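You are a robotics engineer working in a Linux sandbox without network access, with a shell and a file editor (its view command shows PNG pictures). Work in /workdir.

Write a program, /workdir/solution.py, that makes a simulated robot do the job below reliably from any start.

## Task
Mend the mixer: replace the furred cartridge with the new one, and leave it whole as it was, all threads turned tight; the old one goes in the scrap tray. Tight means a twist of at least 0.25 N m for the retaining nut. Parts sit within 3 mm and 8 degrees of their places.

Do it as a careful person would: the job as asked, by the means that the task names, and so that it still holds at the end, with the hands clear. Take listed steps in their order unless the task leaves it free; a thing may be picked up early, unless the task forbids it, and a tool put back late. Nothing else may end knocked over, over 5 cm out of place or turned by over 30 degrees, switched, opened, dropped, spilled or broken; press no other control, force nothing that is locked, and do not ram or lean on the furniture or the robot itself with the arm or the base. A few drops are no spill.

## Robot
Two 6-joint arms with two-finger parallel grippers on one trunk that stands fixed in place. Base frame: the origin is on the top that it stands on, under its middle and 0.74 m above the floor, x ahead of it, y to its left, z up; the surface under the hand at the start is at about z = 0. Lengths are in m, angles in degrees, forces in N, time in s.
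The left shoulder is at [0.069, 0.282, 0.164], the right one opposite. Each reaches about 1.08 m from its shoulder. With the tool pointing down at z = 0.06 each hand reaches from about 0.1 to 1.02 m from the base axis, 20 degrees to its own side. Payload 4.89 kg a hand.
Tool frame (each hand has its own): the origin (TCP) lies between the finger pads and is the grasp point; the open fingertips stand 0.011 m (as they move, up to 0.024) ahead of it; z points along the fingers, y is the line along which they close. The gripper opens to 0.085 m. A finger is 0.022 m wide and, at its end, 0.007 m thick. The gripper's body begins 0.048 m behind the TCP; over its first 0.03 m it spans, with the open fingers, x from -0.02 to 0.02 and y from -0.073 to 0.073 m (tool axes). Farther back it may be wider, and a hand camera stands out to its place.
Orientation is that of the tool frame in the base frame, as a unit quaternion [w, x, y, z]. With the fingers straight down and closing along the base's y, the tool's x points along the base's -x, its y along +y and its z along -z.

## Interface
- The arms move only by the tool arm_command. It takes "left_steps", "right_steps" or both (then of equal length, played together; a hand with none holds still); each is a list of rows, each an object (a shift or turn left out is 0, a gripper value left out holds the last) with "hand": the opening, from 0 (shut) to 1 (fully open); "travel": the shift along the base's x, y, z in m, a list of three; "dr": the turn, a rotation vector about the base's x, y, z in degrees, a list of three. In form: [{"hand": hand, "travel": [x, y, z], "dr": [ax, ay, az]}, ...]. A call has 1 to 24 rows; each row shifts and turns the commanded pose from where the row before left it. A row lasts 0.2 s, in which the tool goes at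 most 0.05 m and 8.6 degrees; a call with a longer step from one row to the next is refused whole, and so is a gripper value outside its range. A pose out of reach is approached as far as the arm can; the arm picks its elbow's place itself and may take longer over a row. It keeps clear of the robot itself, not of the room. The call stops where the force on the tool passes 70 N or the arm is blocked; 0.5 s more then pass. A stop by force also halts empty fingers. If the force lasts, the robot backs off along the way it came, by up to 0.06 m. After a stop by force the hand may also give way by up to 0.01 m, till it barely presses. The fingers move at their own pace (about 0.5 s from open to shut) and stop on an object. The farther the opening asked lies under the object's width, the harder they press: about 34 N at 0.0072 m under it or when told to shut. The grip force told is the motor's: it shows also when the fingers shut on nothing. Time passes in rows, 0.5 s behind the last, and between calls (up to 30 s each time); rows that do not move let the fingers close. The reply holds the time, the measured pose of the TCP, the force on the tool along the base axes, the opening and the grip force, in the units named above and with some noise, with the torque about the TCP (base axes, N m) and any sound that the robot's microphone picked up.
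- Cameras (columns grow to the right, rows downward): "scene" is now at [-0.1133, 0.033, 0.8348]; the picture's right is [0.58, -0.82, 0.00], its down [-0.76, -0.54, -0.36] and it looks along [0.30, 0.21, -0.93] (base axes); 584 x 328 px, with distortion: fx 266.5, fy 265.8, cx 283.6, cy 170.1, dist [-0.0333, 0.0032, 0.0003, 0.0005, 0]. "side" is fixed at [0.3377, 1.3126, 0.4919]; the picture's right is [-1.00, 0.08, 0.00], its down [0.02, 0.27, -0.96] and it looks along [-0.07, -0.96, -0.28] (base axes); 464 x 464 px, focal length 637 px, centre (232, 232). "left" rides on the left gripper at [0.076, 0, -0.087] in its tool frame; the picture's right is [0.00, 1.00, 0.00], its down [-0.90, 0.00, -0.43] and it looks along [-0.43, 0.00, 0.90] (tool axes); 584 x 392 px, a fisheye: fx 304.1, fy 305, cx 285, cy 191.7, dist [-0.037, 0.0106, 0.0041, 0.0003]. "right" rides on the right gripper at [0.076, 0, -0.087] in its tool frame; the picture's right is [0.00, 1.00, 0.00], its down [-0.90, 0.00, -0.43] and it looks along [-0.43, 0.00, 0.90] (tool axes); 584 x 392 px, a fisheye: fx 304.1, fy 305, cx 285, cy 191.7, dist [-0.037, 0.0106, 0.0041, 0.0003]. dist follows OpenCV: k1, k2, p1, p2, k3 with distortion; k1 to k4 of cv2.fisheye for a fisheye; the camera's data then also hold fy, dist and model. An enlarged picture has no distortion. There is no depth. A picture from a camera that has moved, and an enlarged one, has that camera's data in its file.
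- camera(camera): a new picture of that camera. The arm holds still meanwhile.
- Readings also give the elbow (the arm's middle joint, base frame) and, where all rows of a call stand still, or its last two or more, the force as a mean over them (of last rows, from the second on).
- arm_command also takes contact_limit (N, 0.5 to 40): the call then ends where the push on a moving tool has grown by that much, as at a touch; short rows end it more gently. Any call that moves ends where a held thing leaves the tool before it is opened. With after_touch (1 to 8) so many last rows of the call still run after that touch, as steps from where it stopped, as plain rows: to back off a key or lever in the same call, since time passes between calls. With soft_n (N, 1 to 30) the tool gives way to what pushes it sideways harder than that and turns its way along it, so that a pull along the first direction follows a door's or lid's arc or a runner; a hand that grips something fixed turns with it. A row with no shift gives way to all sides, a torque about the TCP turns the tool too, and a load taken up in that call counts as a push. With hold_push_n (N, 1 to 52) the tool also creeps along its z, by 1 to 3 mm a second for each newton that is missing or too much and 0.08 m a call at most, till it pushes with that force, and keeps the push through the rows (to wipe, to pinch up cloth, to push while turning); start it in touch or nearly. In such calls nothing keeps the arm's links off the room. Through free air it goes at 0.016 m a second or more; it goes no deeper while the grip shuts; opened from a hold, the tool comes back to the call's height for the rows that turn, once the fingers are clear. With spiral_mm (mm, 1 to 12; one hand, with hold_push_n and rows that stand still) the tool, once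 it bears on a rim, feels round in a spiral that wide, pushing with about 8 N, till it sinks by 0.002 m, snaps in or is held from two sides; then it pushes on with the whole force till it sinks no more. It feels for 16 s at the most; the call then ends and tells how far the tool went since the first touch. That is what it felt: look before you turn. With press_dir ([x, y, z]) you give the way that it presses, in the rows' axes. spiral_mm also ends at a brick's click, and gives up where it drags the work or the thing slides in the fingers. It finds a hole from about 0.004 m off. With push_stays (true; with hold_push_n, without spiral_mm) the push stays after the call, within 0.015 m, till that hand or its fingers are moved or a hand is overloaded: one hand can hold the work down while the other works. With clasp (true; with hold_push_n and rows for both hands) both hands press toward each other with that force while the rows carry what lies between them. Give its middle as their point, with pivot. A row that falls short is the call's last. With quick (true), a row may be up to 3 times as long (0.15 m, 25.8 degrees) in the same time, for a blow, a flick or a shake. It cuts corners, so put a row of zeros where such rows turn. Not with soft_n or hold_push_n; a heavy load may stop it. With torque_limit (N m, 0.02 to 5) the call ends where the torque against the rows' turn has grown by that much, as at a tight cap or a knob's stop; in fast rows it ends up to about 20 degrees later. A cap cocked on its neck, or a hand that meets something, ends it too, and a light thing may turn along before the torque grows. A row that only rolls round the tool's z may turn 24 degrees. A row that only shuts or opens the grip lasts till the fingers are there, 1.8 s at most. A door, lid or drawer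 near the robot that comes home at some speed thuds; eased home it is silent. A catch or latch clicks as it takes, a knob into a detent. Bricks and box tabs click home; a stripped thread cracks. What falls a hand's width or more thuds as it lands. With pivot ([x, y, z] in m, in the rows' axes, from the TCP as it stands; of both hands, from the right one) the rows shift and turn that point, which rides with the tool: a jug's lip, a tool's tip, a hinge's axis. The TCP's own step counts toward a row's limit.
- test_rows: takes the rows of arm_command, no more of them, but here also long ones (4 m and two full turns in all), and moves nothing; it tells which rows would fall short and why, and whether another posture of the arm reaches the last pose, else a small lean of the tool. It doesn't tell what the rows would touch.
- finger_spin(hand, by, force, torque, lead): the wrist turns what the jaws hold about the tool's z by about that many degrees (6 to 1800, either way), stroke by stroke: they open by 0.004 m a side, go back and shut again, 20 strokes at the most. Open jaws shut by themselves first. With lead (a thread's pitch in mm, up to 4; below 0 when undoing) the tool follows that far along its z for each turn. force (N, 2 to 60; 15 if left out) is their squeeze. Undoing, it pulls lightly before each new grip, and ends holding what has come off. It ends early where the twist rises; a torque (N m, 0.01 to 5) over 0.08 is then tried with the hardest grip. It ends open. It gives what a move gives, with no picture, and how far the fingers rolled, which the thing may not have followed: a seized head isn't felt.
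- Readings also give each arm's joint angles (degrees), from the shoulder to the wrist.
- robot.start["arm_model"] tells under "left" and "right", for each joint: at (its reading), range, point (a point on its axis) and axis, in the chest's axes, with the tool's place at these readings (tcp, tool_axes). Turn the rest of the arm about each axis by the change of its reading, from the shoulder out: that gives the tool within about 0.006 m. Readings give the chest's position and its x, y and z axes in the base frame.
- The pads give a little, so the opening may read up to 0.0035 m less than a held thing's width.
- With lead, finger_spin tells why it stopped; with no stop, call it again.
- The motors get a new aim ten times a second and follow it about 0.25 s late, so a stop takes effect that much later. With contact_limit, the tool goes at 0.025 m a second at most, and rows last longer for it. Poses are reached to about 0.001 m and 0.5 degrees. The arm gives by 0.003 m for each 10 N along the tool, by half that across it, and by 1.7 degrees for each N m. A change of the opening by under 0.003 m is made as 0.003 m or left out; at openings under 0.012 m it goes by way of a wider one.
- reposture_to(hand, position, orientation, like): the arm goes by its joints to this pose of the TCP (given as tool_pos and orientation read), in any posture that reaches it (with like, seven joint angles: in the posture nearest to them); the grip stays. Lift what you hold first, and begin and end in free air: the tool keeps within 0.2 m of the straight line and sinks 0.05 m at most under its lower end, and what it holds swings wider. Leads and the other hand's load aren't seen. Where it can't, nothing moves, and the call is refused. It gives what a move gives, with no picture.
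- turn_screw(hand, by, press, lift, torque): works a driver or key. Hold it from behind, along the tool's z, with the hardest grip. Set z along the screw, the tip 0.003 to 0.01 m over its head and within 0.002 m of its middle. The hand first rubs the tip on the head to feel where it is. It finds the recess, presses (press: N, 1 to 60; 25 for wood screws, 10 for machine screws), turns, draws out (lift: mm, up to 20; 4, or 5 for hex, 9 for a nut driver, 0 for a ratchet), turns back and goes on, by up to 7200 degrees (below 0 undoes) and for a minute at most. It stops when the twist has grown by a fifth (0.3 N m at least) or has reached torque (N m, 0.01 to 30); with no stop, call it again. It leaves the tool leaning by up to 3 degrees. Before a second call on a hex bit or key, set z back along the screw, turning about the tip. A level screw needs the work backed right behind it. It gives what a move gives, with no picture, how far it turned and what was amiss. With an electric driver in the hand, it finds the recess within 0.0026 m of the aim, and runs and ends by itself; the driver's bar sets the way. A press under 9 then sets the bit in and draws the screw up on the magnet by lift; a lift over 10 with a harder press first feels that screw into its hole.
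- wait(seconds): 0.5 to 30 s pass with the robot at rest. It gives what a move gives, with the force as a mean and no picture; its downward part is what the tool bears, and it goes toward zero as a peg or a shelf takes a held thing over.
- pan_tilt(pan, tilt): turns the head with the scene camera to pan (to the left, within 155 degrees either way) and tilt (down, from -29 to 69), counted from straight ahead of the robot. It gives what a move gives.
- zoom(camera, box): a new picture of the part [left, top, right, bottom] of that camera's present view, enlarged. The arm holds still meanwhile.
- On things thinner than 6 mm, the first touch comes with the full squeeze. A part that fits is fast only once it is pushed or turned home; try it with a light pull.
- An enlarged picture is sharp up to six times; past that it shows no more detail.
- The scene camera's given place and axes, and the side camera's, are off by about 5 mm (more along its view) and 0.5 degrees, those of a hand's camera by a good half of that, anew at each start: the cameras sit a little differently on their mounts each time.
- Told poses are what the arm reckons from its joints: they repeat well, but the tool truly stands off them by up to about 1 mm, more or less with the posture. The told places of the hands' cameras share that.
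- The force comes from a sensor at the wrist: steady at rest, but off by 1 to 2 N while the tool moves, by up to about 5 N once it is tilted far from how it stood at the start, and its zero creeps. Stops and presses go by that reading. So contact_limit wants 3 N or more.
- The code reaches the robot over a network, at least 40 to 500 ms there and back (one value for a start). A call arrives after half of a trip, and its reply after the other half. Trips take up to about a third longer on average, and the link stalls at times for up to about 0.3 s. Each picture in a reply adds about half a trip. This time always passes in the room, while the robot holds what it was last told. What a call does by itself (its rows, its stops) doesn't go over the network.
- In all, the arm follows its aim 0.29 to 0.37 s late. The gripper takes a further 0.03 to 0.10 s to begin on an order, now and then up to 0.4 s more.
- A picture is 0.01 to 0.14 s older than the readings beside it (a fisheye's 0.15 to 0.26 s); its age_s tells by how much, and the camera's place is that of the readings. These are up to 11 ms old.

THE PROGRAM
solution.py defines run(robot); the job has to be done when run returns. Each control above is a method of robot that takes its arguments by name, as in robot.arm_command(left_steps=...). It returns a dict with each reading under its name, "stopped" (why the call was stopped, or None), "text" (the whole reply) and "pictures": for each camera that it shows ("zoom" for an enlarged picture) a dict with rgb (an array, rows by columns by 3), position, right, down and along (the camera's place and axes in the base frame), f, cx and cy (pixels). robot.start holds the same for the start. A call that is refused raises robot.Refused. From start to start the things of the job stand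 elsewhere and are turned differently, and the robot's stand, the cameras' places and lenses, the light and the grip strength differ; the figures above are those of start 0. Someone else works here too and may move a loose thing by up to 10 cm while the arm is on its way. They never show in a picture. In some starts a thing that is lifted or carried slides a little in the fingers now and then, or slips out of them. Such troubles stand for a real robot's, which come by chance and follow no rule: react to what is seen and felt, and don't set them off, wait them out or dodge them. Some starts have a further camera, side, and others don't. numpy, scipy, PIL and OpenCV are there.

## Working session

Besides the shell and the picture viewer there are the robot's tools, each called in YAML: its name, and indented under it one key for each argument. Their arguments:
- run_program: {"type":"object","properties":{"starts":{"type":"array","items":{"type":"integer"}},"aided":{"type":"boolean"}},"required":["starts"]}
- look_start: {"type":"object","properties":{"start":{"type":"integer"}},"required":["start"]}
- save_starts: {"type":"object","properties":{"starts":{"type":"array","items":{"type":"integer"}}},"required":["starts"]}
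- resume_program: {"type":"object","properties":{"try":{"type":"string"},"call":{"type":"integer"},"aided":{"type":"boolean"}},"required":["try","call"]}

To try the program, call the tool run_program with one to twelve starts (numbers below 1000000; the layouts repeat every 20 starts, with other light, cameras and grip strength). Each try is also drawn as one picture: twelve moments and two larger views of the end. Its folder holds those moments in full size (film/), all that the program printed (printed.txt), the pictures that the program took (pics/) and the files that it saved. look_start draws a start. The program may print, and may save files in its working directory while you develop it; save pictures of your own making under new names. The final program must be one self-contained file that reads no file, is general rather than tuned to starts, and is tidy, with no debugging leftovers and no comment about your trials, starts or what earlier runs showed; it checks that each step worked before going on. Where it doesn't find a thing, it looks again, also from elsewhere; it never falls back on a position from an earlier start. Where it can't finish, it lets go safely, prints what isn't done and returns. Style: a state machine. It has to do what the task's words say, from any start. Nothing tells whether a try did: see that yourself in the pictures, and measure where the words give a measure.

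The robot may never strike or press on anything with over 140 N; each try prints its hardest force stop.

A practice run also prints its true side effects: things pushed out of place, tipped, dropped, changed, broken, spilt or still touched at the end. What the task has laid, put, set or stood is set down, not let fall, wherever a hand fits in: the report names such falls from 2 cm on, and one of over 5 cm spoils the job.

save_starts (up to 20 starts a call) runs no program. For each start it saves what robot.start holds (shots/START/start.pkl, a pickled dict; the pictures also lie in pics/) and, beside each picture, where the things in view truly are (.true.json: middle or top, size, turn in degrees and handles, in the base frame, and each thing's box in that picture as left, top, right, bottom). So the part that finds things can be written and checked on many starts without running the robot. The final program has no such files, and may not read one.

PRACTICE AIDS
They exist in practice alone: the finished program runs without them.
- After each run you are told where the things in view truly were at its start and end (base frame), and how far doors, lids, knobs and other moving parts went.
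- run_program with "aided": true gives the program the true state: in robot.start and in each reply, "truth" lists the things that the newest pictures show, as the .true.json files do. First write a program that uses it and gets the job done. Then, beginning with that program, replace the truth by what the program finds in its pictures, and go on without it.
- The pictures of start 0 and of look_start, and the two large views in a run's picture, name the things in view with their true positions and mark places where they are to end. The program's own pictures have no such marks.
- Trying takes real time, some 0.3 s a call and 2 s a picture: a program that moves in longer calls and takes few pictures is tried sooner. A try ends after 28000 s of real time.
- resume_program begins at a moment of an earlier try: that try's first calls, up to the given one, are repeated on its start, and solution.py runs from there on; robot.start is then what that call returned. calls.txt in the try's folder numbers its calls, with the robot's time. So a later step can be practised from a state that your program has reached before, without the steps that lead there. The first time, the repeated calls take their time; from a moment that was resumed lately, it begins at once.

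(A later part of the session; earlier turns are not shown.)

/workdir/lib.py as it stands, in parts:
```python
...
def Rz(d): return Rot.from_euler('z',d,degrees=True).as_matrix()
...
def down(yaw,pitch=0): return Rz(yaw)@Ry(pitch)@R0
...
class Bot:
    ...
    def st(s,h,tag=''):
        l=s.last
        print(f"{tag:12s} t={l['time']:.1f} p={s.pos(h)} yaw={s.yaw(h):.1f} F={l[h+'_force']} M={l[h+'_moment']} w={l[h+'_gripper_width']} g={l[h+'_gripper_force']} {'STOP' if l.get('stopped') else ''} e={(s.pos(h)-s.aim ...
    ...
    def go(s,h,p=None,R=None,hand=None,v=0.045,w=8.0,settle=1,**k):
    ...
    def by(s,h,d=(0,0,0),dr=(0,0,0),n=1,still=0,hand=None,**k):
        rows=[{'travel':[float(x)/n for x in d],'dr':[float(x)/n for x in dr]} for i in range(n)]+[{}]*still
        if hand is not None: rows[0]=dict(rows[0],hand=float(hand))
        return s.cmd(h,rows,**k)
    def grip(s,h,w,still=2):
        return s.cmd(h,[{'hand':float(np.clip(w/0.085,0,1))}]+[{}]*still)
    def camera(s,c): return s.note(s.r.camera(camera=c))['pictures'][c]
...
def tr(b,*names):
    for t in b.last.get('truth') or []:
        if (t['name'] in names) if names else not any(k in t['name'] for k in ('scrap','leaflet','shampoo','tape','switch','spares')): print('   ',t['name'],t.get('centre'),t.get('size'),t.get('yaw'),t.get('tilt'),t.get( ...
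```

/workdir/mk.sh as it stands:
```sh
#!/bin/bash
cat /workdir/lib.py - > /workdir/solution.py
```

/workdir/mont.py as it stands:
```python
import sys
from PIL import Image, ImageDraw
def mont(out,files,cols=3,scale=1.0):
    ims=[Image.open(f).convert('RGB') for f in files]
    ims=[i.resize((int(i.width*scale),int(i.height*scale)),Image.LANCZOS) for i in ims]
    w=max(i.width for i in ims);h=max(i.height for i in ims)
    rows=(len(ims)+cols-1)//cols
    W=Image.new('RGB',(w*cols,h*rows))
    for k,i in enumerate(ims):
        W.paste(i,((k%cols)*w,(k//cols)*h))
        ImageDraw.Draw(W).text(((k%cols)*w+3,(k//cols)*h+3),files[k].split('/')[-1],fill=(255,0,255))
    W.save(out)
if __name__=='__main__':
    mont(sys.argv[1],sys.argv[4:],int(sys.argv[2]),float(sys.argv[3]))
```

```bash
cd /workdir; for d in $(ls -d runs/* | tail -3); do echo $d; cat $d/printed.txt | cut -c1-125 | grep -v '^slide\|^twist\|^    ' ; done
```

```text
runs/017_start1
at           t=7.8 p=[0.2565 0.007  0.1766] yaw=-4.0 F=[0.6, -0.8, -0.2] M=[0.12, 0.06, 0.02] w=0.0685 g=0.1  e=[-0.5  0.   0
grip         t=9.5 p=[0.2565 0.0066 0.1769] yaw=-4.0 F=[0.9, 1.0, 0.0] M=[-0.38, 0.01, 0.06] w=0.048 g=53.8  e=[-0.5 -0.4  0.
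pull         t=10.8 p=[0.2565 0.0066 0.1769] yaw=-4.0 F=[0.4, -3.2, 0.1] M=[-0.17, 0.0, 0.01] w=0.048 g=53.2  e=[-0.5 -0.4 -0
pull         t=12.1 p=[0.2565 0.0066 0.1769] yaw=-4.0 F=[0.8, -3.1, -2.7] M=[-0.17, 0.0, 0.01] w=0.048 g=53.8  e=[-0.5 -0.4 -
pull         t=13.4 p=[0.2565 0.0066 0.1769] yaw=-4.0 F=[0.8, -3.0, -5.1] M=[-0.12, -0.07, 0.02] w=0.048 g=53.3  e=[-0.5 -0.4
pull         t=14.7 p=[0.2565 0.0066 0.1769] yaw=-4.0 F=[1.3, -2.8, -8.0] M=[-0.11, -0.06, 0.02] w=0.048 g=53.4  e=[-0.5 -0.4
pull         t=16.0 p=[0.2565 0.0066 0.1769] yaw=-4.0 F=[1.8, -2.4, -11.2] M=[-0.11, -0.07, 0.01] w=0.048 g=53.5  e=[-0.5 -0.
pull         t=17.3 p=[0.2565 0.0066 0.1769] yaw=-4.0 F=[2.1, -2.0, -13.6] M=[-0.11, -0.08, 0.02] w=0.048 g=53.0  e=[-0.5 -0.
pull         t=18.6 p=[0.2565 0.0066 0.177 ] yaw=-4.0 F=[2.2, -1.9, -16.3] M=[-0.03, -0.12, 0.02] w=0.048 g=53.4  e=[-0.5 -0.
   >> heard: pop
pull         t=19.9 p=[0.2568 0.0068 0.185 ] yaw=-4.0 F=[-0.4, -3.3, -1.2] M=[-0.03, 0.04, -0.01] w=0.048 g=53.7  e=[-0.2 -0.
body         t=35.0 p=[0.2568 0.0063 0.1227] yaw=-3.8 F=[1.3, -1.6, -0.1] M=[1.11, -0.13, 0.3] w=0.0515 g=53.6  e=[-0.2 -0.7 
lift         t=36.3 p=[0.2569 0.0063 0.1227] yaw=-3.8 F=[-0.2, -7.6, 0.5] M=[0.66, 0.07, -0.22] w=0.0515 g=53.7  e=[-0.1 -0.7
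lift         t=37.6 p=[0.2571 0.0064 0.1227] yaw=-3.7 F=[1.6, -4.1, -5.7] M=[0.0, -0.21, 0.11] w=0.0515 g=53.6  e=[ 0.1 -0.6 
lift         t=38.9 p=[0.2571 0.0064 0.1228] yaw=-3.6 F=[3.3, -2.8, -13.6] M=[0.21, 0.04, 0.09] w=0.0515 g=54.1  e=[ 0.1 -0.6
lift         t=40.2 p=[0.2567 0.0067 0.1231] yaw=-3.6 F=[0.8, -1.9, -16.6] M=[0.03, -0.08, 0.15] w=0.0515 g=53.8  e=[-0.3 -0.
lift         t=41.5 p=[0.2563 0.0074 0.1249] yaw=-4.0 F=[0.4, -0.3, -24.7] M=[0.02, -0.29, 0.01] w=0.0515 g=53.4  e=[-0.7  0.
lift         t=42.8 p=[0.2562 0.0071 0.1269] yaw=-4.0 F=[0.3, -0.2, -25.0] M=[0.02, -0.31, -0.01] w=0.0515 g=53.3  e=[-0.8  0
lift         t=44.1 p=[0.256  0.007  0.1368] yaw=-4.0 F=[0.0, -0.8, -24.8] M=[0.09, -0.26, 0.01] w=0.0515 g=53.9  e=[-1.   0.
   >> heard: pop
down         t=46.5 p=[0.2587 0.0081 0.1354] yaw=-4.1 F=[1.5, -3.7, 8.6] M=[-0.22, 0.03, -0.03] w=0.0515 g=50.6  e=[ 1.7  1.1
back         t=55.8 p=[0.2598 0.0075 0.1349] yaw=-4.1 F=[-8.7, -7.1, 8.8] M=[-0.28, 0.12, -0.08] w=0.0515 g=50.5  e=[-1.2  0.
runs/017_start12
at           t=6.8 p=[0.2598 0.0638 0.1761] yaw=36.9 F=[-0.1, -0.1, 0.8] M=[0.04, 0.0, 0.01] w=0.0684 g=0.1  e=[-0.2 -0.2  0.
grip         t=8.8 p=[0.2596 0.0641 0.1766] yaw=36.8 F=[0.2, -0.2, 0.8] M=[0.04, 0.03, 0.02] w=0.0481 g=47.7  e=[-0.4  0.1  0
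pull         t=11.0 p=[0.2596 0.0641 0.1766] yaw=36.8 F=[0.3, 0.6, -2.3] M=[0.02, -0.04, 0.03] w=0.0481 g=47.3  e=[-0.4  0.1 
pull         t=12.3 p=[0.2596 0.0641 0.1766] yaw=36.8 F=[0.3, 0.2, -5.8] M=[0.07, -0.05, 0.02] w=0.0481 g=47.4  e=[-0.4  0.1 
pull         t=13.6 p=[0.2596 0.0641 0.1766] yaw=36.8 F=[0.3, 0.4, -9.3] M=[0.06, -0.04, 0.01] w=0.0481 g=48.3  e=[-0.4  0.1 
pull         t=14.9 p=[0.2596 0.0641 0.1766] yaw=36.8 F=[0.8, 0.6, -12.3] M=[0.04, 0.02, 0.02] w=0.0481 g=47.8  e=[-0.4  0.1 
pull         t=16.3 p=[0.2596 0.0641 0.1766] yaw=36.8 F=[0.9, 0.9, -15.8] M=[0.03, 0.02, 0.02] w=0.0481 g=47.4  e=[-0.4  0.1 
   >> heard: pop
pull         t=17.6 p=[0.2598 0.0646 0.1817] yaw=36.9 F=[-3.1, -2.6, -0.2] M=[-0.02, 0.04, -0.01] w=0.0481 g=47.7  e=[-0.2  0
body         t=33.5 p=[0.2599 0.0643 0.122 ] yaw=36.8 F=[0.2, 0.3, 0.7] M=[-0.13, -0.09, -0.21] w=0.0514 g=47.4  e=[-0.1  0.3
lift         t=34.8 p=[0.2599 0.0643 0.122 ] yaw=36.7 F=[1.9, -0.6, -5.5] M=[0.57, 0.52, 0.17] w=0.0514 g=47.2  e=[-0.1  0.3 
lift         t=36.1 p=[0.2601 0.0643 0.1221] yaw=36.7 F=[0.4, 2.0, -12.3] M=[-0.18, -0.4, 0.2] w=0.0514 g=47.9  e=[ 0.1  0.3 
lift         t=37.4 p=[0.2603 0.0643 0.1224] yaw=36.8 F=[0.4, 1.3, -16.3] M=[0.0, -0.35, -0.09] w=0.0514 g=47.7  e=[ 0.3  0.3
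lift         t=38.8 p=[0.2601 0.0642 0.1226] yaw=36.8 F=[0.3, -0.3, -21.6] M=[0.32, -0.05, -0.02] w=0.0514 g=47.5  e=[ 0.1  0
lift         t=40.1 p=[0.2598 0.0637 0.1246] yaw=36.8 F=[-0.1, -0.5, -23.8] M=[0.19, -0.27, 0.0] w=0.0514 g=48.2  e=[-0.2 -0.
lift         t=41.4 p=[0.2598 0.0637 0.1265] yaw=36.8 F=[-0.1, 0.0, -24.4] M=[0.16, -0.22, 0.01] w=0.0514 g=47.8  e=[-0.2 -0.
lift         t=42.7 p=[0.2596 0.0637 0.1287] yaw=36.8 F=[-0.5, 0.6, -24.9] M=[0.08, -0.31, 0.01] w=0.0514 g=47.4  e=[-0.4 -0.
down         t=45.0 p=[0.2626 0.0662 0.1227] yaw=36.9 F=[6.6, 2.8, -4.8] M=[0.62, 0.47, 0.22] w=0.0514 g=47.2  e=[2.6 2.2 0.7
back         t=54.4 p=[0.2631 0.0655 0.1229] yaw=36.7 F=[-6.8, 6.9, 1.6] M=[-0.35, -0.31, 0.04] w=0.0514 g=48.0  e=[-0.9  1.5
runs/017_start7
at           t=6.5 p=[0.247  0.055  0.1759] yaw=-4.8 F=[0.9, 0.7, 0.0] M=[-0.09, 0.13, 0.01] w=0.0683 g=0.0  e=[-0.   0.  -0.
grip         t=8.3 p=[0.2474 0.0553 0.1766] yaw=-4.9 F=[0.7, 0.6, 0.1] M=[-0.06, 0.12, 0.0] w=0.0481 g=70.3  e=[0.4 0.3 0.6] 
pull         t=10.4 p=[0.2474 0.0553 0.1766] yaw=-4.9 F=[1.2, 1.0, -2.8] M=[-0.03, 0.08, 0.0] w=0.0481 g=70.5  e=[ 0.4  0.3 -
pull         t=11.6 p=[0.2474 0.0553 0.1766] yaw=-4.9 F=[1.3, 1.1, -6.2] M=[-0.05, 0.12, 0.0] w=0.0481 g=70.8  e=[ 0.4  0.3 -
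pull         t=12.8 p=[0.2474 0.0553 0.1766] yaw=-4.9 F=[0.9, 0.5, -6.8] M=[-0.01, 0.11, 0.01] w=0.0481 g=70.8  e=[ 0.4  0.3 
pull         t=13.9 p=[0.2474 0.0553 0.1766] yaw=-4.9 F=[1.2, 0.8, -9.7] M=[-0.03, 0.12, 0.0] w=0.0481 g=70.5  e=[ 0.4  0.3 -
pull         t=15.1 p=[0.2474 0.0553 0.1766] yaw=-4.9 F=[1.3, 0.8, -13.3] M=[0.01, 0.11, 0.01] w=0.0481 g=70.8  e=[ 0.4  0.3 
pull         t=16.3 p=[0.2474 0.0553 0.1766] yaw=-4.9 F=[1.4, 1.0, -16.6] M=[0.0, 0.1, 0.01] w=0.0481 g=70.4  e=[ 0.4  0.3 -5
pull         t=17.5 p=[0.2472 0.0552 0.1767] yaw=-4.9 F=[0.6, 0.9, -19.6] M=[-0.03, 0.06, -0.02] w=0.0481 g=70.7  e=[ 0.2  0.
   >> heard: pop
pull         t=18.6 p=[0.2477 0.0554 0.1864] yaw=-4.9 F=[-0.4, -3.1, -2.4] M=[-0.16, 0.14, -0.03] w=0.0481 g=70.1  e=[0.7 0.4
body         t=33.4 p=[0.247  0.0542 0.1222] yaw=-5.3 F=[-1.8, -3.9, 2.0] M=[0.76, -0.1, -0.44] w=0.0516 g=70.9  e=[-0.  -0.8
lift         t=34.6 p=[0.2473 0.0543 0.1222] yaw=-5.2 F=[2.0, -4.7, 0.4] M=[0.86, 0.08, -0.05] w=0.0516 g=70.7  e=[ 0.3 -0.7 
lift         t=35.8 p=[0.2473 0.0541 0.1222] yaw=-5.0 F=[3.7, -3.6, -4.4] M=[0.21, 0.23, 0.02] w=0.0516 g=70.5  e=[ 0.3 -0.9 
lift         t=36.9 p=[0.2471 0.054  0.1222] yaw=-5.0 F=[2.3, -3.0, -8.1] M=[0.17, 0.03, 0.11] w=0.0516 g=70.4  e=[ 0.1 -1.  
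lift         t=38.1 p=[0.2468 0.054  0.1224] yaw=-5.2 F=[2.6, -1.3, -11.6] M=[0.15, -0.04, -0.02] w=0.0516 g=70.1  e=[-0.2 -1
lift         t=39.3 p=[0.2464 0.0553 0.1242] yaw=-5.0 F=[0.3, 0.8, -23.9] M=[-0.14, -0.3, 0.0] w=0.0516 g=70.1  e=[-0.6  0.3 
lift         t=40.5 p=[0.247  0.0551 0.1265] yaw=-5.0 F=[0.1, 0.4, -24.7] M=[-0.09, -0.3, 0.0] w=0.0516 g=70.2  e=[-0.   0.1 
lift         t=41.6 p=[0.2474 0.0562 0.1366] yaw=-5.0 F=[0.6, 0.6, -23.7] M=[-0.05, -0.3, 0.0] w=0.0516 g=70.3  e=[0.4 1.2 0.
down         t=43.6 p=[0.2472 0.0549 0.1222] yaw=-5.2 F=[0.6, 0.7, -22.3] M=[-0.18, -0.13, 0.0] w=0.0516 g=69.8  e=[ 0.2 -0.1
   >> heard: pop
back         t=51.8 p=[0.2516 0.055  0.1232] yaw=-5.0 F=[2.0, -1.5, -20.1] M=[-0.01, -0.02, 0.09] w=0.0516 g=70.3  e=[ 0.6 -0
```

```bash
cd /workdir; ls -la --time-style=full-iso runs/017_start*/printed.txt runs/016*/printed.txt runs/015*/printed.txt
./mk.sh <<'EOF'
def run(robot):
    b=Bot(robot);h='right'
    b.go('left',[0.35,0.55,0.42],down(0))
    A=np.array(b.truth['dome cover']['centre']);psi=b.truth['dome cover']['yaw']+90
    b.go(h,[A[0],A[1],0.3],down(psi))
    b.go(h,[A[0],A[1],0.176],down(psi),hand=0.8)
    b.grip(h,0);b.st(h,'grip')
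    b.by(h,[0,0,0.004],still=2);b.st(h,'pull')
    ax=Rz(psi)@[0,1,0]
    for a in (0.7,0.7,-2.1,-0.7,1.4):
        r=b.by(h,dr=ax*a,still=2);b.st(h,'rock')
        if 'pop' in r['text']:break
    else:
        ax=Rz(psi)@[1,0,0]
        for a in (0.7,0.7,-2.1,-0.7,1.4):
            r=b.by(h,dr=ax*a,still=2);b.st(h,'rockx')
            if 'pop' in r['text']:break
        else:
            for i in range(6):
                r=b.by(h,[0,0,0.001],still=1);b.st(h,'pull')
                if 'pop' in r['text']:break
    b.go(h,[A[0],A[1],0.22],down(psi));b.go(h,[0.45,0,0.22],down(0));b.go(h,[0.45,0,0.026]);b.grip(h,0.07);b.go(h,[0.45,0,0.22])
    b.go(h,[A[0],A[1],0.22],down(psi));b.go(h,[A[0],A[1],0.143]);b.grip(h,0);b.st(h,'dome')
    b.by(h,[0,0,0.003],still=2);b.st(h,'pull')
    for i in range(7):
        r=b.by(h,dr=[0,0,4],still=1);b.st(h,'twist')
        if 'pop' in r['text']:break
    b.camera(h);tr(b,'dome cover','guest room mixer')
EOF
```

```text
-rw-r--r-- 1 agent agent 7303 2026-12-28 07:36:42.180353857 +0000 runs/015_start6/printed.txt
-rw-r--r-- 1 agent agent 3995 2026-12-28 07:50:41.176389244 +0000 runs/016_start6/printed.txt
-rw-r--r-- 1 agent agent 5712 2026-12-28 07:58:46.136409699 +0000 runs/017_start1/printed.txt
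-rw-r--r-- 1 agent agent 5324 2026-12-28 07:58:54.024410032 +0000 runs/017_start12/printed.txt
-rw-r--r-- 1 agent agent 5703 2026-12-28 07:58:35.848409265 +0000 runs/017_start7/printed.txt
```

run_program:
  starts: [7,3]
  aided: true

```text
start 7: the program ran to its end; ended at 41 s after 28 calls; force stops 0; side effects: mx dome is still touched; picture: runs/018_start7/film.png
truly, at the start (base frame, m): guest room mixer middle [0.223, 0.057, 0.064], turned -95.0 degrees; new cartridge middle [0.281, 0.402, 0.038], turned -75.0 degrees; dome cover middle [0.247, 0.055, 0.131], turned -95.0 degrees; tap lever middle [0.214, 0.058, 0.167], turned -95.0 degrees; scrap top [0.309, -0.146, 0.004], turned -56.0 degrees; plant bay light switch middle [0.46, -0.455, 0.344], turned to 18.0 degrees (shut 0.0, open 18.0); mixer leaflet middle [0.557, 0.447, 0.133], turned -94.0 degrees; scrap tray middle [0.309, -0.146, 0.015], turned -56.0 degrees; spares tray middle [0.282, 0.402, 0.006], turned -75.0 degrees
truly, at the end (base frame, m): guest room mixer middle [0.223, 0.056, 0.064], turned -95.0 degrees; new cartridge middle [0.281, 0.402, 0.038], turned -75.0 degrees; retaining nut middle [0.247, 0.054, 0.13], turned -95.0 degrees; dome cover middle [0.247, 0.054, 0.132], turned -67.0 degrees; tap lever middle [0.416, 0.0, 0.016], turned -90.0 degrees; furred cartridge middle [0.246, 0.054, 0.133], turned -95.0 degrees; scrap top [0.309, -0.146, 0.004], turned -56.0 degrees; scrap tray middle [0.309, -0.146, 0.015], turned -56.0 degrees; spares tray middle [0.282, 0.402, 0.006], turned -75.0 degrees; mixer leaflet middle [0.557, 0.447, 0.133], turned -94.0 degrees; shampoo miniature middle [0.0, -0.26, 0.009], turned -91.0 degrees; tape carton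 middle [0.26, -0.36, 0.021], turned -79.0 degrees
truly, parts that move: plant bay light switch turns from 0 (shut) to 18 (open) degrees: 18 at the start, 18 to 18 on the way, 18 at the end
0.01] w=0.0481 g=70.5  e=[ 0.4  0.3 -3.4] tilt=[-0.11  0.  ]
rock         t=11.0 p=[0.2474 0.0553 0.1766] yaw=-4.9 F=[0.8, 0.9, -13.3] M=[0.0, -0.1, 0.01] w=0.0481 g=70.5  e=[ 0.4  0.3 -3.4] tilt=[-0.34  0.01]
rock         t=12.4 p=[0.2476 0.0553 0.1766] yaw=-4.8 F=[0.9, 0.8, -13.1] M=[-0.16, -0.11, 0.03] w=0.0481 g=70.6  e=[ 0.6  0.3 -3.4] tilt=[-1.03  0.16]
rock         t=13.8 p=[0.2473 0.0553 0.1767] yaw=-4.9 F=[1.0, 0.9, -12.9] M=[0.0, 0.34, 0.02] w=0.0481 g=70.3  e=[ 0.3  0.3 -3.3] tilt=[ 0.23 -0.01]
rock         t=15.2 p=[0.2471 0.0553 0.1767] yaw=-4.9 F=[1.1, 1.1, -12.4] M=[-0.14, 0.34, 0.01] w=0.0481 g=70.3  e=[ 0.1  0.3 -3.3] tilt=[0.81 0.08]
rock         t=16.6 p=[0.2471 0.0553 0.1767] yaw=-4.9 F=[0.5, 1.0, -12.8] M=[-0.05, -0.08, 0.01] w=0.0481 g=70.1  e=[ 0.1  0.3 -3.3] tilt=[ 0.69 -0.03]
   >> heard: pop
rockx        t=17.9 p=[0.2472 0.0553 0.1804] yaw=-4.9 F=[0.7, 0.7, -0.6] M=[-0.1, 0.07, 0.01] w=0.0481 g=70.3  e=[0.2 0.3 0.4] tilt=[-0.07  1.04]
   >> heard: pop
dome         t=31.5 p=[0.2473 0.0552 0.143 ] yaw=-5.2 F=[-0.1, 0.2, 0.3] M=[-0.03, 0.02, 0.01] w=0.0521 g=70.4  e=[ 0.3  0.2 -0. ] tilt=[0. 0.]
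   >> heard: snap
pull         t=32.9 p=[0.2472 0.055  0.1434] yaw=-5.2 F=[0.8, 1.0, -8.0] M=[-0.13, 0.04, -0.01] w=0.0521 g=69.9  e=[ 0.2 -0.  -2.6] tilt=[0. 0.]
twist        t=34.1 p=[0.2472 0.055  0.1434] yaw=-1.0 F=[0.8, 0.7, -9.4] M=[-0.05, 0.08, -0.07] w=0.0521 g=70.0  e=[ 0.2 -0.  -2.6] tilt=[0. 0.]
twist        t=35.3 p=[0.2472 0.055  0.1434] yaw=3.0 F=[0.7, 0.7, -9.6] M=[-0.04, 0.06, -0.06] w=0.0521 g=70.4  e=[ 0.2 -0.  -2.6] tilt=[0. 0.]
twist        t=36.4 p=[0.2472 0.055  0.1434] yaw=6.9 F=[0.5, 1.2, -8.6] M=[-0.11, 0.05, -0.07] w=0.0521 g=70.0  e=[ 0.2 -0.  -2.6] tilt=[0. 0.]
twist        t=37.6 p=[0.2472 0.055  0.1434] yaw=10.8 F=[1.0, 1.0, -9.1] M=[-0.09, 0.13, -0.05] w=0.0521 g=70.1  e=[ 0.2 -0.  -2.6] tilt=[ 0.01 -0.11]
twist        t=38.8 p=[0.2472 0.055  0.1434] yaw=14.9 F=[0.8, 0.6, -9.9] M=[-0.04, 0.1, -0.05] w=0.0521 g=69.9  e=[ 0.2 -0.  -2.6] tilt=[ 0.01 -0.11]
twist        t=40.0 p=[0.2472 0.055  0.1434] yaw=19.0 F=[0.5, 0.2, -9.4] M=[0.01, 0.06, -0.06] w=0.0521 g=70.1  e=[ 0.2 -0.  -2.6] tilt=[ 0.02 -0.11]
twist        t=41.2 p=[0.2472 0.055  0.1434] yaw=22.8 F=[0.8, -0.2, -9.1] M=[0.08, 0.1, -0.07] w=0.0521 g=69.4  e=[ 0.2 -0.  -2.6] tilt=[ 0.02 -0.11]
    guest room mixer [0.223, 0.056, 0.064] [0.15, 0.188, 0.127] -95.0 0 [0.0, 0.127]
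    dome cover [0.247, 0.054, 0.132] [0.052, 0.052, 0.032] -67.0 0 [0.116, 0.148]

start 3: the program ran to its end; ended at 52 s after 38 calls; force stops 0; side effects: mx dome is still touched; picture: runs/018_start3/film.png
truly, at the start (base frame, m): guest room mixer middle [0.187, 0.075, 0.064], turned -146.0 degrees; new cartridge middle [0.313, 0.3, 0.038], turned -94.0 degrees; dome cover middle [0.201, 0.055, 0.131], turned -146.0 degrees; tap lever middle [0.182, 0.083, 0.167], turned -146.0 degrees; scrap top [0.32, -0.199, 0.004], turned -115.0 degrees; plant bay light switch middle [0.46, -0.455, 0.344], turned to 18.0 degrees (shut 0.0, open 18.0); scrap tray middle [0.32, -0.199, 0.015], turned -115.0 degrees; mixer leaflet middle [0.601, 0.358, 0.133], turned -90.0 degrees
truly, at the end (base frame, m): guest room mixer middle [0.187, 0.074, 0.064], turned -147.0 degrees; new cartridge middle [0.313, 0.3, 0.038], turned -94.0 degrees; retaining nut middle [0.201, 0.054, 0.13], turned -147.0 degrees; dome cover middle [0.201, 0.054, 0.132], turned -119.0 degrees; tap lever middle [0.416, 0.001, 0.016], turned -91.0 degrees; furred cartridge middle [0.2, 0.055, 0.133], turned -147.0 degrees; scrap top [0.32, -0.199, 0.004], turned -115.0 degrees; spares tray middle [0.315, 0.3, 0.006], turned -94.0 degrees; scrap tray middle [0.32, -0.199, 0.015], turned -115.0 degrees; shampoo miniature middle [0.0, -0.26, 0.009], turned -91.0 degrees; tape carton middle [0.26, -0.36, 0.021], turned -79.0 degrees
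truly, parts that move: plant bay light switch turns from 0 (shut) to 18 (open) degrees: 18 at the start, 18 to 18 on the way, 18 at the end
 0.3  0.2] tilt=[-0.05 -0.1 ]
pull         t=23.3 p=[0.2008 0.0553 0.1808] yaw=-55.8 F=[-0.3, -0.5, -0.6] M=[0.06, -0.08, -0.01] w=0.0481 g=33.6  e=[-0.2  0.3 -0.2] tilt=[-0.05 -0.1 ]
pull         t=24.4 p=[0.2007 0.0553 0.1818] yaw=-55.8 F=[0.5, -0.9, -0.4] M=[0.1, 0.03, 0.0] w=0.0481 g=33.8  e=[-0.3  0.3 -0.2] tilt=[-0.05 -0.1 ]
pull         t=25.5 p=[0.2009 0.0553 0.1825] yaw=-55.8 F=[0.3, -1.3, -0.8] M=[0.15, 0.01, 0.01] w=0.0481 g=33.5  e=[-0.1  0.3 -0.5] tilt=[-0.05 -0.1 ]
pull         t=26.6 p=[0.2008 0.0552 0.1838] yaw=-55.8 F=[0.6, -1.0, -1.0] M=[0.11, 0.05, 0.0] w=0.0481 g=33.0  e=[-0.2  0.2 -0.2] tilt=[-0.05 -0.1 ]
pull         t=27.6 p=[0.2008 0.0554 0.1849] yaw=-55.8 F=[0.7, -1.6, -0.9] M=[0.19, 0.08, 0.0] w=0.0481 g=33.3  e=[-0.2  0.4 -0.1] tilt=[-0.05 -0.1 ]
pull         t=28.7 p=[0.2008 0.0554 0.1859] yaw=-55.8 F=[0.7, -1.2, -1.2] M=[0.13, 0.09, 0.01] w=0.0481 g=33.9  e=[-0.2  0.4 -0.1] tilt=[-0.05 -0.1 ]
   >> heard: pop
dome         t=42.8 p=[0.2008 0.0554 0.1433] yaw=-56.1 F=[0.5, -0.4, -0.1] M=[0.03, 0.06, 0.04] w=0.052 g=33.7  e=[-0.2  0.4  0.3] tilt=[-0.15 -0.05]
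   >> heard: snap
pull         t=44.0 p=[0.2007 0.0551 0.1437] yaw=-56.1 F=[0.4, -1.4, -6.9] M=[0.04, 0.07, 0.02] w=0.052 g=33.7  e=[-0.3  0.1 -2.3] tilt=[-0.31 -0.09]
twist        t=45.1 p=[0.2006 0.055  0.1439] yaw=-52.1 F=[-0.3, -1.0, -6.2] M=[0.1, -0.06, -0.02] w=0.052 g=33.5  e=[-0.4 -0.  -2.1] tilt=[-0.26 -0.  ]
twist        t=46.2 p=[0.2006 0.055  0.1439] yaw=-48.2 F=[-0.1, 0.1, -5.3] M=[-0.05, 0.0, -0.03] w=0.052 g=33.8  e=[-0.4 -0.  -2.1] tilt=[-0.1   0.05]
twist        t=47.3 p=[0.2006 0.0549 0.1439] yaw=-44.0 F=[0.1, -0.5, -6.3] M=[0.07, -0.01, -0.05] w=0.052 g=33.8  e=[-0.4 -0.1 -2.1] tilt=[-0.11  0.04]
twist        t=48.4 p=[0.2005 0.0549 0.1439] yaw=-40.1 F=[0.3, -0.4, -6.0] M=[0.06, 0.05, -0.05] w=0.052 g=33.7  e=[-0.5 -0.1 -2.1] tilt=[-0.15 -0.07]
twist        t=49.5 p=[0.2005 0.0549 0.1439] yaw=-36.1 F=[-0.1, 0.2, -6.1] M=[-0.02, -0.07, -0.04] w=0.052 g=33.2  e=[-0.5 -0.1 -2.1] tilt=[-0.04 -0.11]
twist        t=50.5 p=[0.2005 0.0549 0.1439] yaw=-32.0 F=[0.2, -0.3, -6.1] M=[0.02, 0.01, -0.05] w=0.052 g=33.5  e=[-0.5 -0.1 -2.1] tilt=[-0.03 -0.11]
twist        t=51.6 p=[0.2005 0.0549 0.1439] yaw=-28.1 F=[0.8, -0.4, -6.0] M=[0.04, 0.08, -0.02] w=0.052 g=33.6  e=[-0.5 -0.1 -2.1] tilt=[-0.03 -0.11]
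    guest room mixer [0.187, 0.074, 0.064] [0.15, 0.188, 0.127] -147.0 0 [0.0, 0.127]
    dome cover [0.201, 0.054, 0.132] [0.052, 0.052, 0.032] -119.0 0 [0.116, 0.148]
```

```bash
cd /workdir; ls -la --time-style=full-iso runs/018*/printed.txt
```

```text
-rw-r--r-- 1 agent agent 4298 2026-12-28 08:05:53.020427704 +0000 runs/018_start3/printed.txt
-rw-r--r-- 1 agent agent 2730 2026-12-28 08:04:55.644425284 +0000 runs/018_start7/printed.txt
```

```bash
cd /workdir; ls; cat lib.py; cat mk.sh; ls runs; ls shots/0 shots/0/pics
```

```text
lib.py
mk.sh
mont.py
pics
runs
shots
solution.py
start0
v
import numpy as np, cv2, pickle, json
from scipy.spatial.transform import Rotation as Rot
np.set_printoptions(precision=4,suppress=True,linewidth=160)
R0=np.diag([-1.,1.,-1.])
def Rz(d): return Rot.from_euler('z',d,degrees=True).as_matrix()
def Ry(d): return Rot.from_euler('y',d,degrees=True).as_matrix()
def Rx(d): return Rot.from_euler('x',d,degrees=True).as_matrix()
def down(yaw,pitch=0): return Rz(yaw)@Ry(pitch)@R0
def q2R(q): return Rot.from_quat([q[1],q[2],q[3],q[0]]).as_matrix()
def project(pic,P):
    P=np.atleast_2d(P)-pic['position']
    x,y,z=P@pic['right'],P@pic['down'],P@pic['along']
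    fy=pic.get('fy',pic['f']);m=pic.get('model')
    if m=='fisheye':
        r=np.hypot(x,y);th=np.arctan2(r,z);k=pic['dist']
        d=th*(1+k[0]*th**2+k[1]*th**4+k[2]*th**6+k[3]*th**8)/np.maximum(r,1e-9)
        a,b=x*d,y*d
    else:
        a,b=x/z,y/z
        if m:
            k=pic['dist'];r2=a*a+b*b;g=1+k[0]*r2+k[1]*r2**2+k[4]*r2**3
            a,b=a*g+2*k[2]*a*b+k[3]*(r2+2*a*a),b*g+k[2]*(r2+2*b*b)+2*k[3]*a*b
    return np.stack([pic['f']*a+pic['cx'],fy*b+pic['cy']],-1)
class Bot:
    def __init__(s,robot):
        s.r=robot;s.last=dict(robot.start);s.cam={}
        s.truth={}
        s.note(robot.start)
        s.aim={h:[s.pos(h),s.R(h)] for h in('left','right')}
    def note(s,r):
        for k,v in r.items():
            if k not in('pictures',): s.last[k]=v
        for k,v in (r.get('pictures') or {}).items(): s.cam[k]=v
        for t in r.get('truth') or []: s.truth[t['name']]=t
        for ln in r.get('text','').split('\n'):
            if ln and ln!='taken' and not ln.startswith(('time:','left_','right_','chest','head pan','left joints','right joints')) and 'times; it has' not in ln and 'picture' not in ln[:12]: print('   >>',ln[:110])
        return r
    def pos(s,h): return np.array(s.last[h+'_tool_pos'])
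    def R(s,h): return q2R(s.last[h+'_orientation'])
    def yaw(s,h):
        R=s.R(h);return np.degrees(np.arctan2(-R[0,1],R[1,1]))
    def st(s,h,tag=''):
        l=s.last
        print(f"{tag:12s} t={l['time']:.1f} p={s.pos(h)} yaw={s.yaw(h):.1f} F={l[h+'_force']} M={l[h+'_moment']} w={l[h+'_gripper_width']} g={l[h+'_gripper_force']} {'STOP' if l.get('stopped') else ''} e={(s.pos(h)-s.aim[h][0])*1000} tilt={np.degrees(s.R(h)[:2,2]).round(2)}")
    def cmd(s,h,rows,**k):
        r=s.note(s.r.arm_command(**{h+'_steps':rows},**k))
        if 'out of reach' in r['text']: raise SystemExit(r['text'])
        p,R=s.aim[h];path=[(p,R)]
        for row in rows:
            d=np.array(row.get('travel',[0,0,0.]));w=np.array(row.get('dr',[0,0,0.]))
            for i in range(20):
                p=p+d/20;R=Rot.from_rotvec(w/20,degrees=True).as_matrix()@R;path.append((p,R))
        if r['stopped']:
            mp,mR=s.pos(h),s.R(h)
            p,R=min(path,key=lambda a:np.linalg.norm(a[0]-mp)+0.1*np.linalg.norm(a[1]-mR))
        s.aim[h]=[p,R]
        return r
    def go(s,h,p=None,R=None,hand=None,v=0.045,w=8.0,settle=1,**k):
        p0,Ra=s.aim[h]
        d=np.zeros(3) if p is None else np.array(p)-p0
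        rv=np.zeros(3) if R is None else Rot.from_matrix(R@Ra.T).as_rotvec(degrees=True)
        n=int(max(1,np.ceil(np.linalg.norm(d)/v),np.ceil(np.linalg.norm(rv)/w)))
        rows=[{'travel':list(map(float,d/n)),'dr':list(map(float,rv/n))} for i in range(n)]+[{}]*settle
        if hand is not None: rows[0]=dict(rows[0],hand=float(hand))
        for i in range(0,len(rows),24):
            r=s.cmd(h,rows[i:i+24],**k)
            if r['stopped']: print('STOP',r['stopped']);break
        return r
    def by(s,h,d=(0,0,0),dr=(0,0,0),n=1,still=0,hand=None,**k):
        rows=[{'travel':[float(x)/n for x in d],'dr':[float(x)/n for x in dr]} for i in range(n)]+[{}]*still
        if hand is not None: rows[0]=dict(rows[0],hand=float(hand))
        return s.cmd(h,rows,**k)
    def grip(s,h,w,still=2):
        return s.cmd(h,[{'hand':float(np.clip(w/0.085,0,1))}]+[{}]*still)
    def camera(s,c): return s.note(s.r.camera(camera=c))['pictures'][c]
    def zoom(s,c,P,half):
        pic=s.camera(c)
        uv=project(pic,P)[0];dist=np.linalg.norm(np.array(P)-pic['position'])
        H,W=pic['rgb'].shape[:2]
        hh=half/dist*pic['f'];hw=hh*W/H
        x0=np.clip(uv[0]-hw,0,W-2*hw);y0=np.clip(uv[1]-hh,0,H-2*hh)
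        return s.note(s.r.zoom(camera=c,box=[float(x0),float(y0),float(x0+2*hw),float(y0+2*hh)]))['pictures']['zoom']

def tr(b,*names):
    for t in b.last.get('truth') or []:
        if (t['name'] in names) if names else not any(k in t['name'] for k in ('scrap','leaflet','shampoo','tape','switch','spares')): print('   ',t['name'],t.get('centre'),t.get('size'),t.get('yaw'),t.get('tilt'),t.get('foot_top_z'))
#!/bin/bash
cat /workdir/lib.py - > /workdir/solution.py
002_start6
003_start6
004_start6
005_start6
006_start6
007_start6
008_start6
009_start6
010_start6
011_start6
012_start6
013_start6
014_start6
015_start6
016_start6
017_start1
017_start12
017_start7
018_start3
018_start7
shots/0:
pics
start.pkl

shots/0/pics:
000_left.json
000_left.png
000_left.true.json
000_right.json
000_right.png
000_right.true.json
000_scene.json
000_scene.png
000_scene.true.json
000_side.json
000_side.png
000_side.true.json
```

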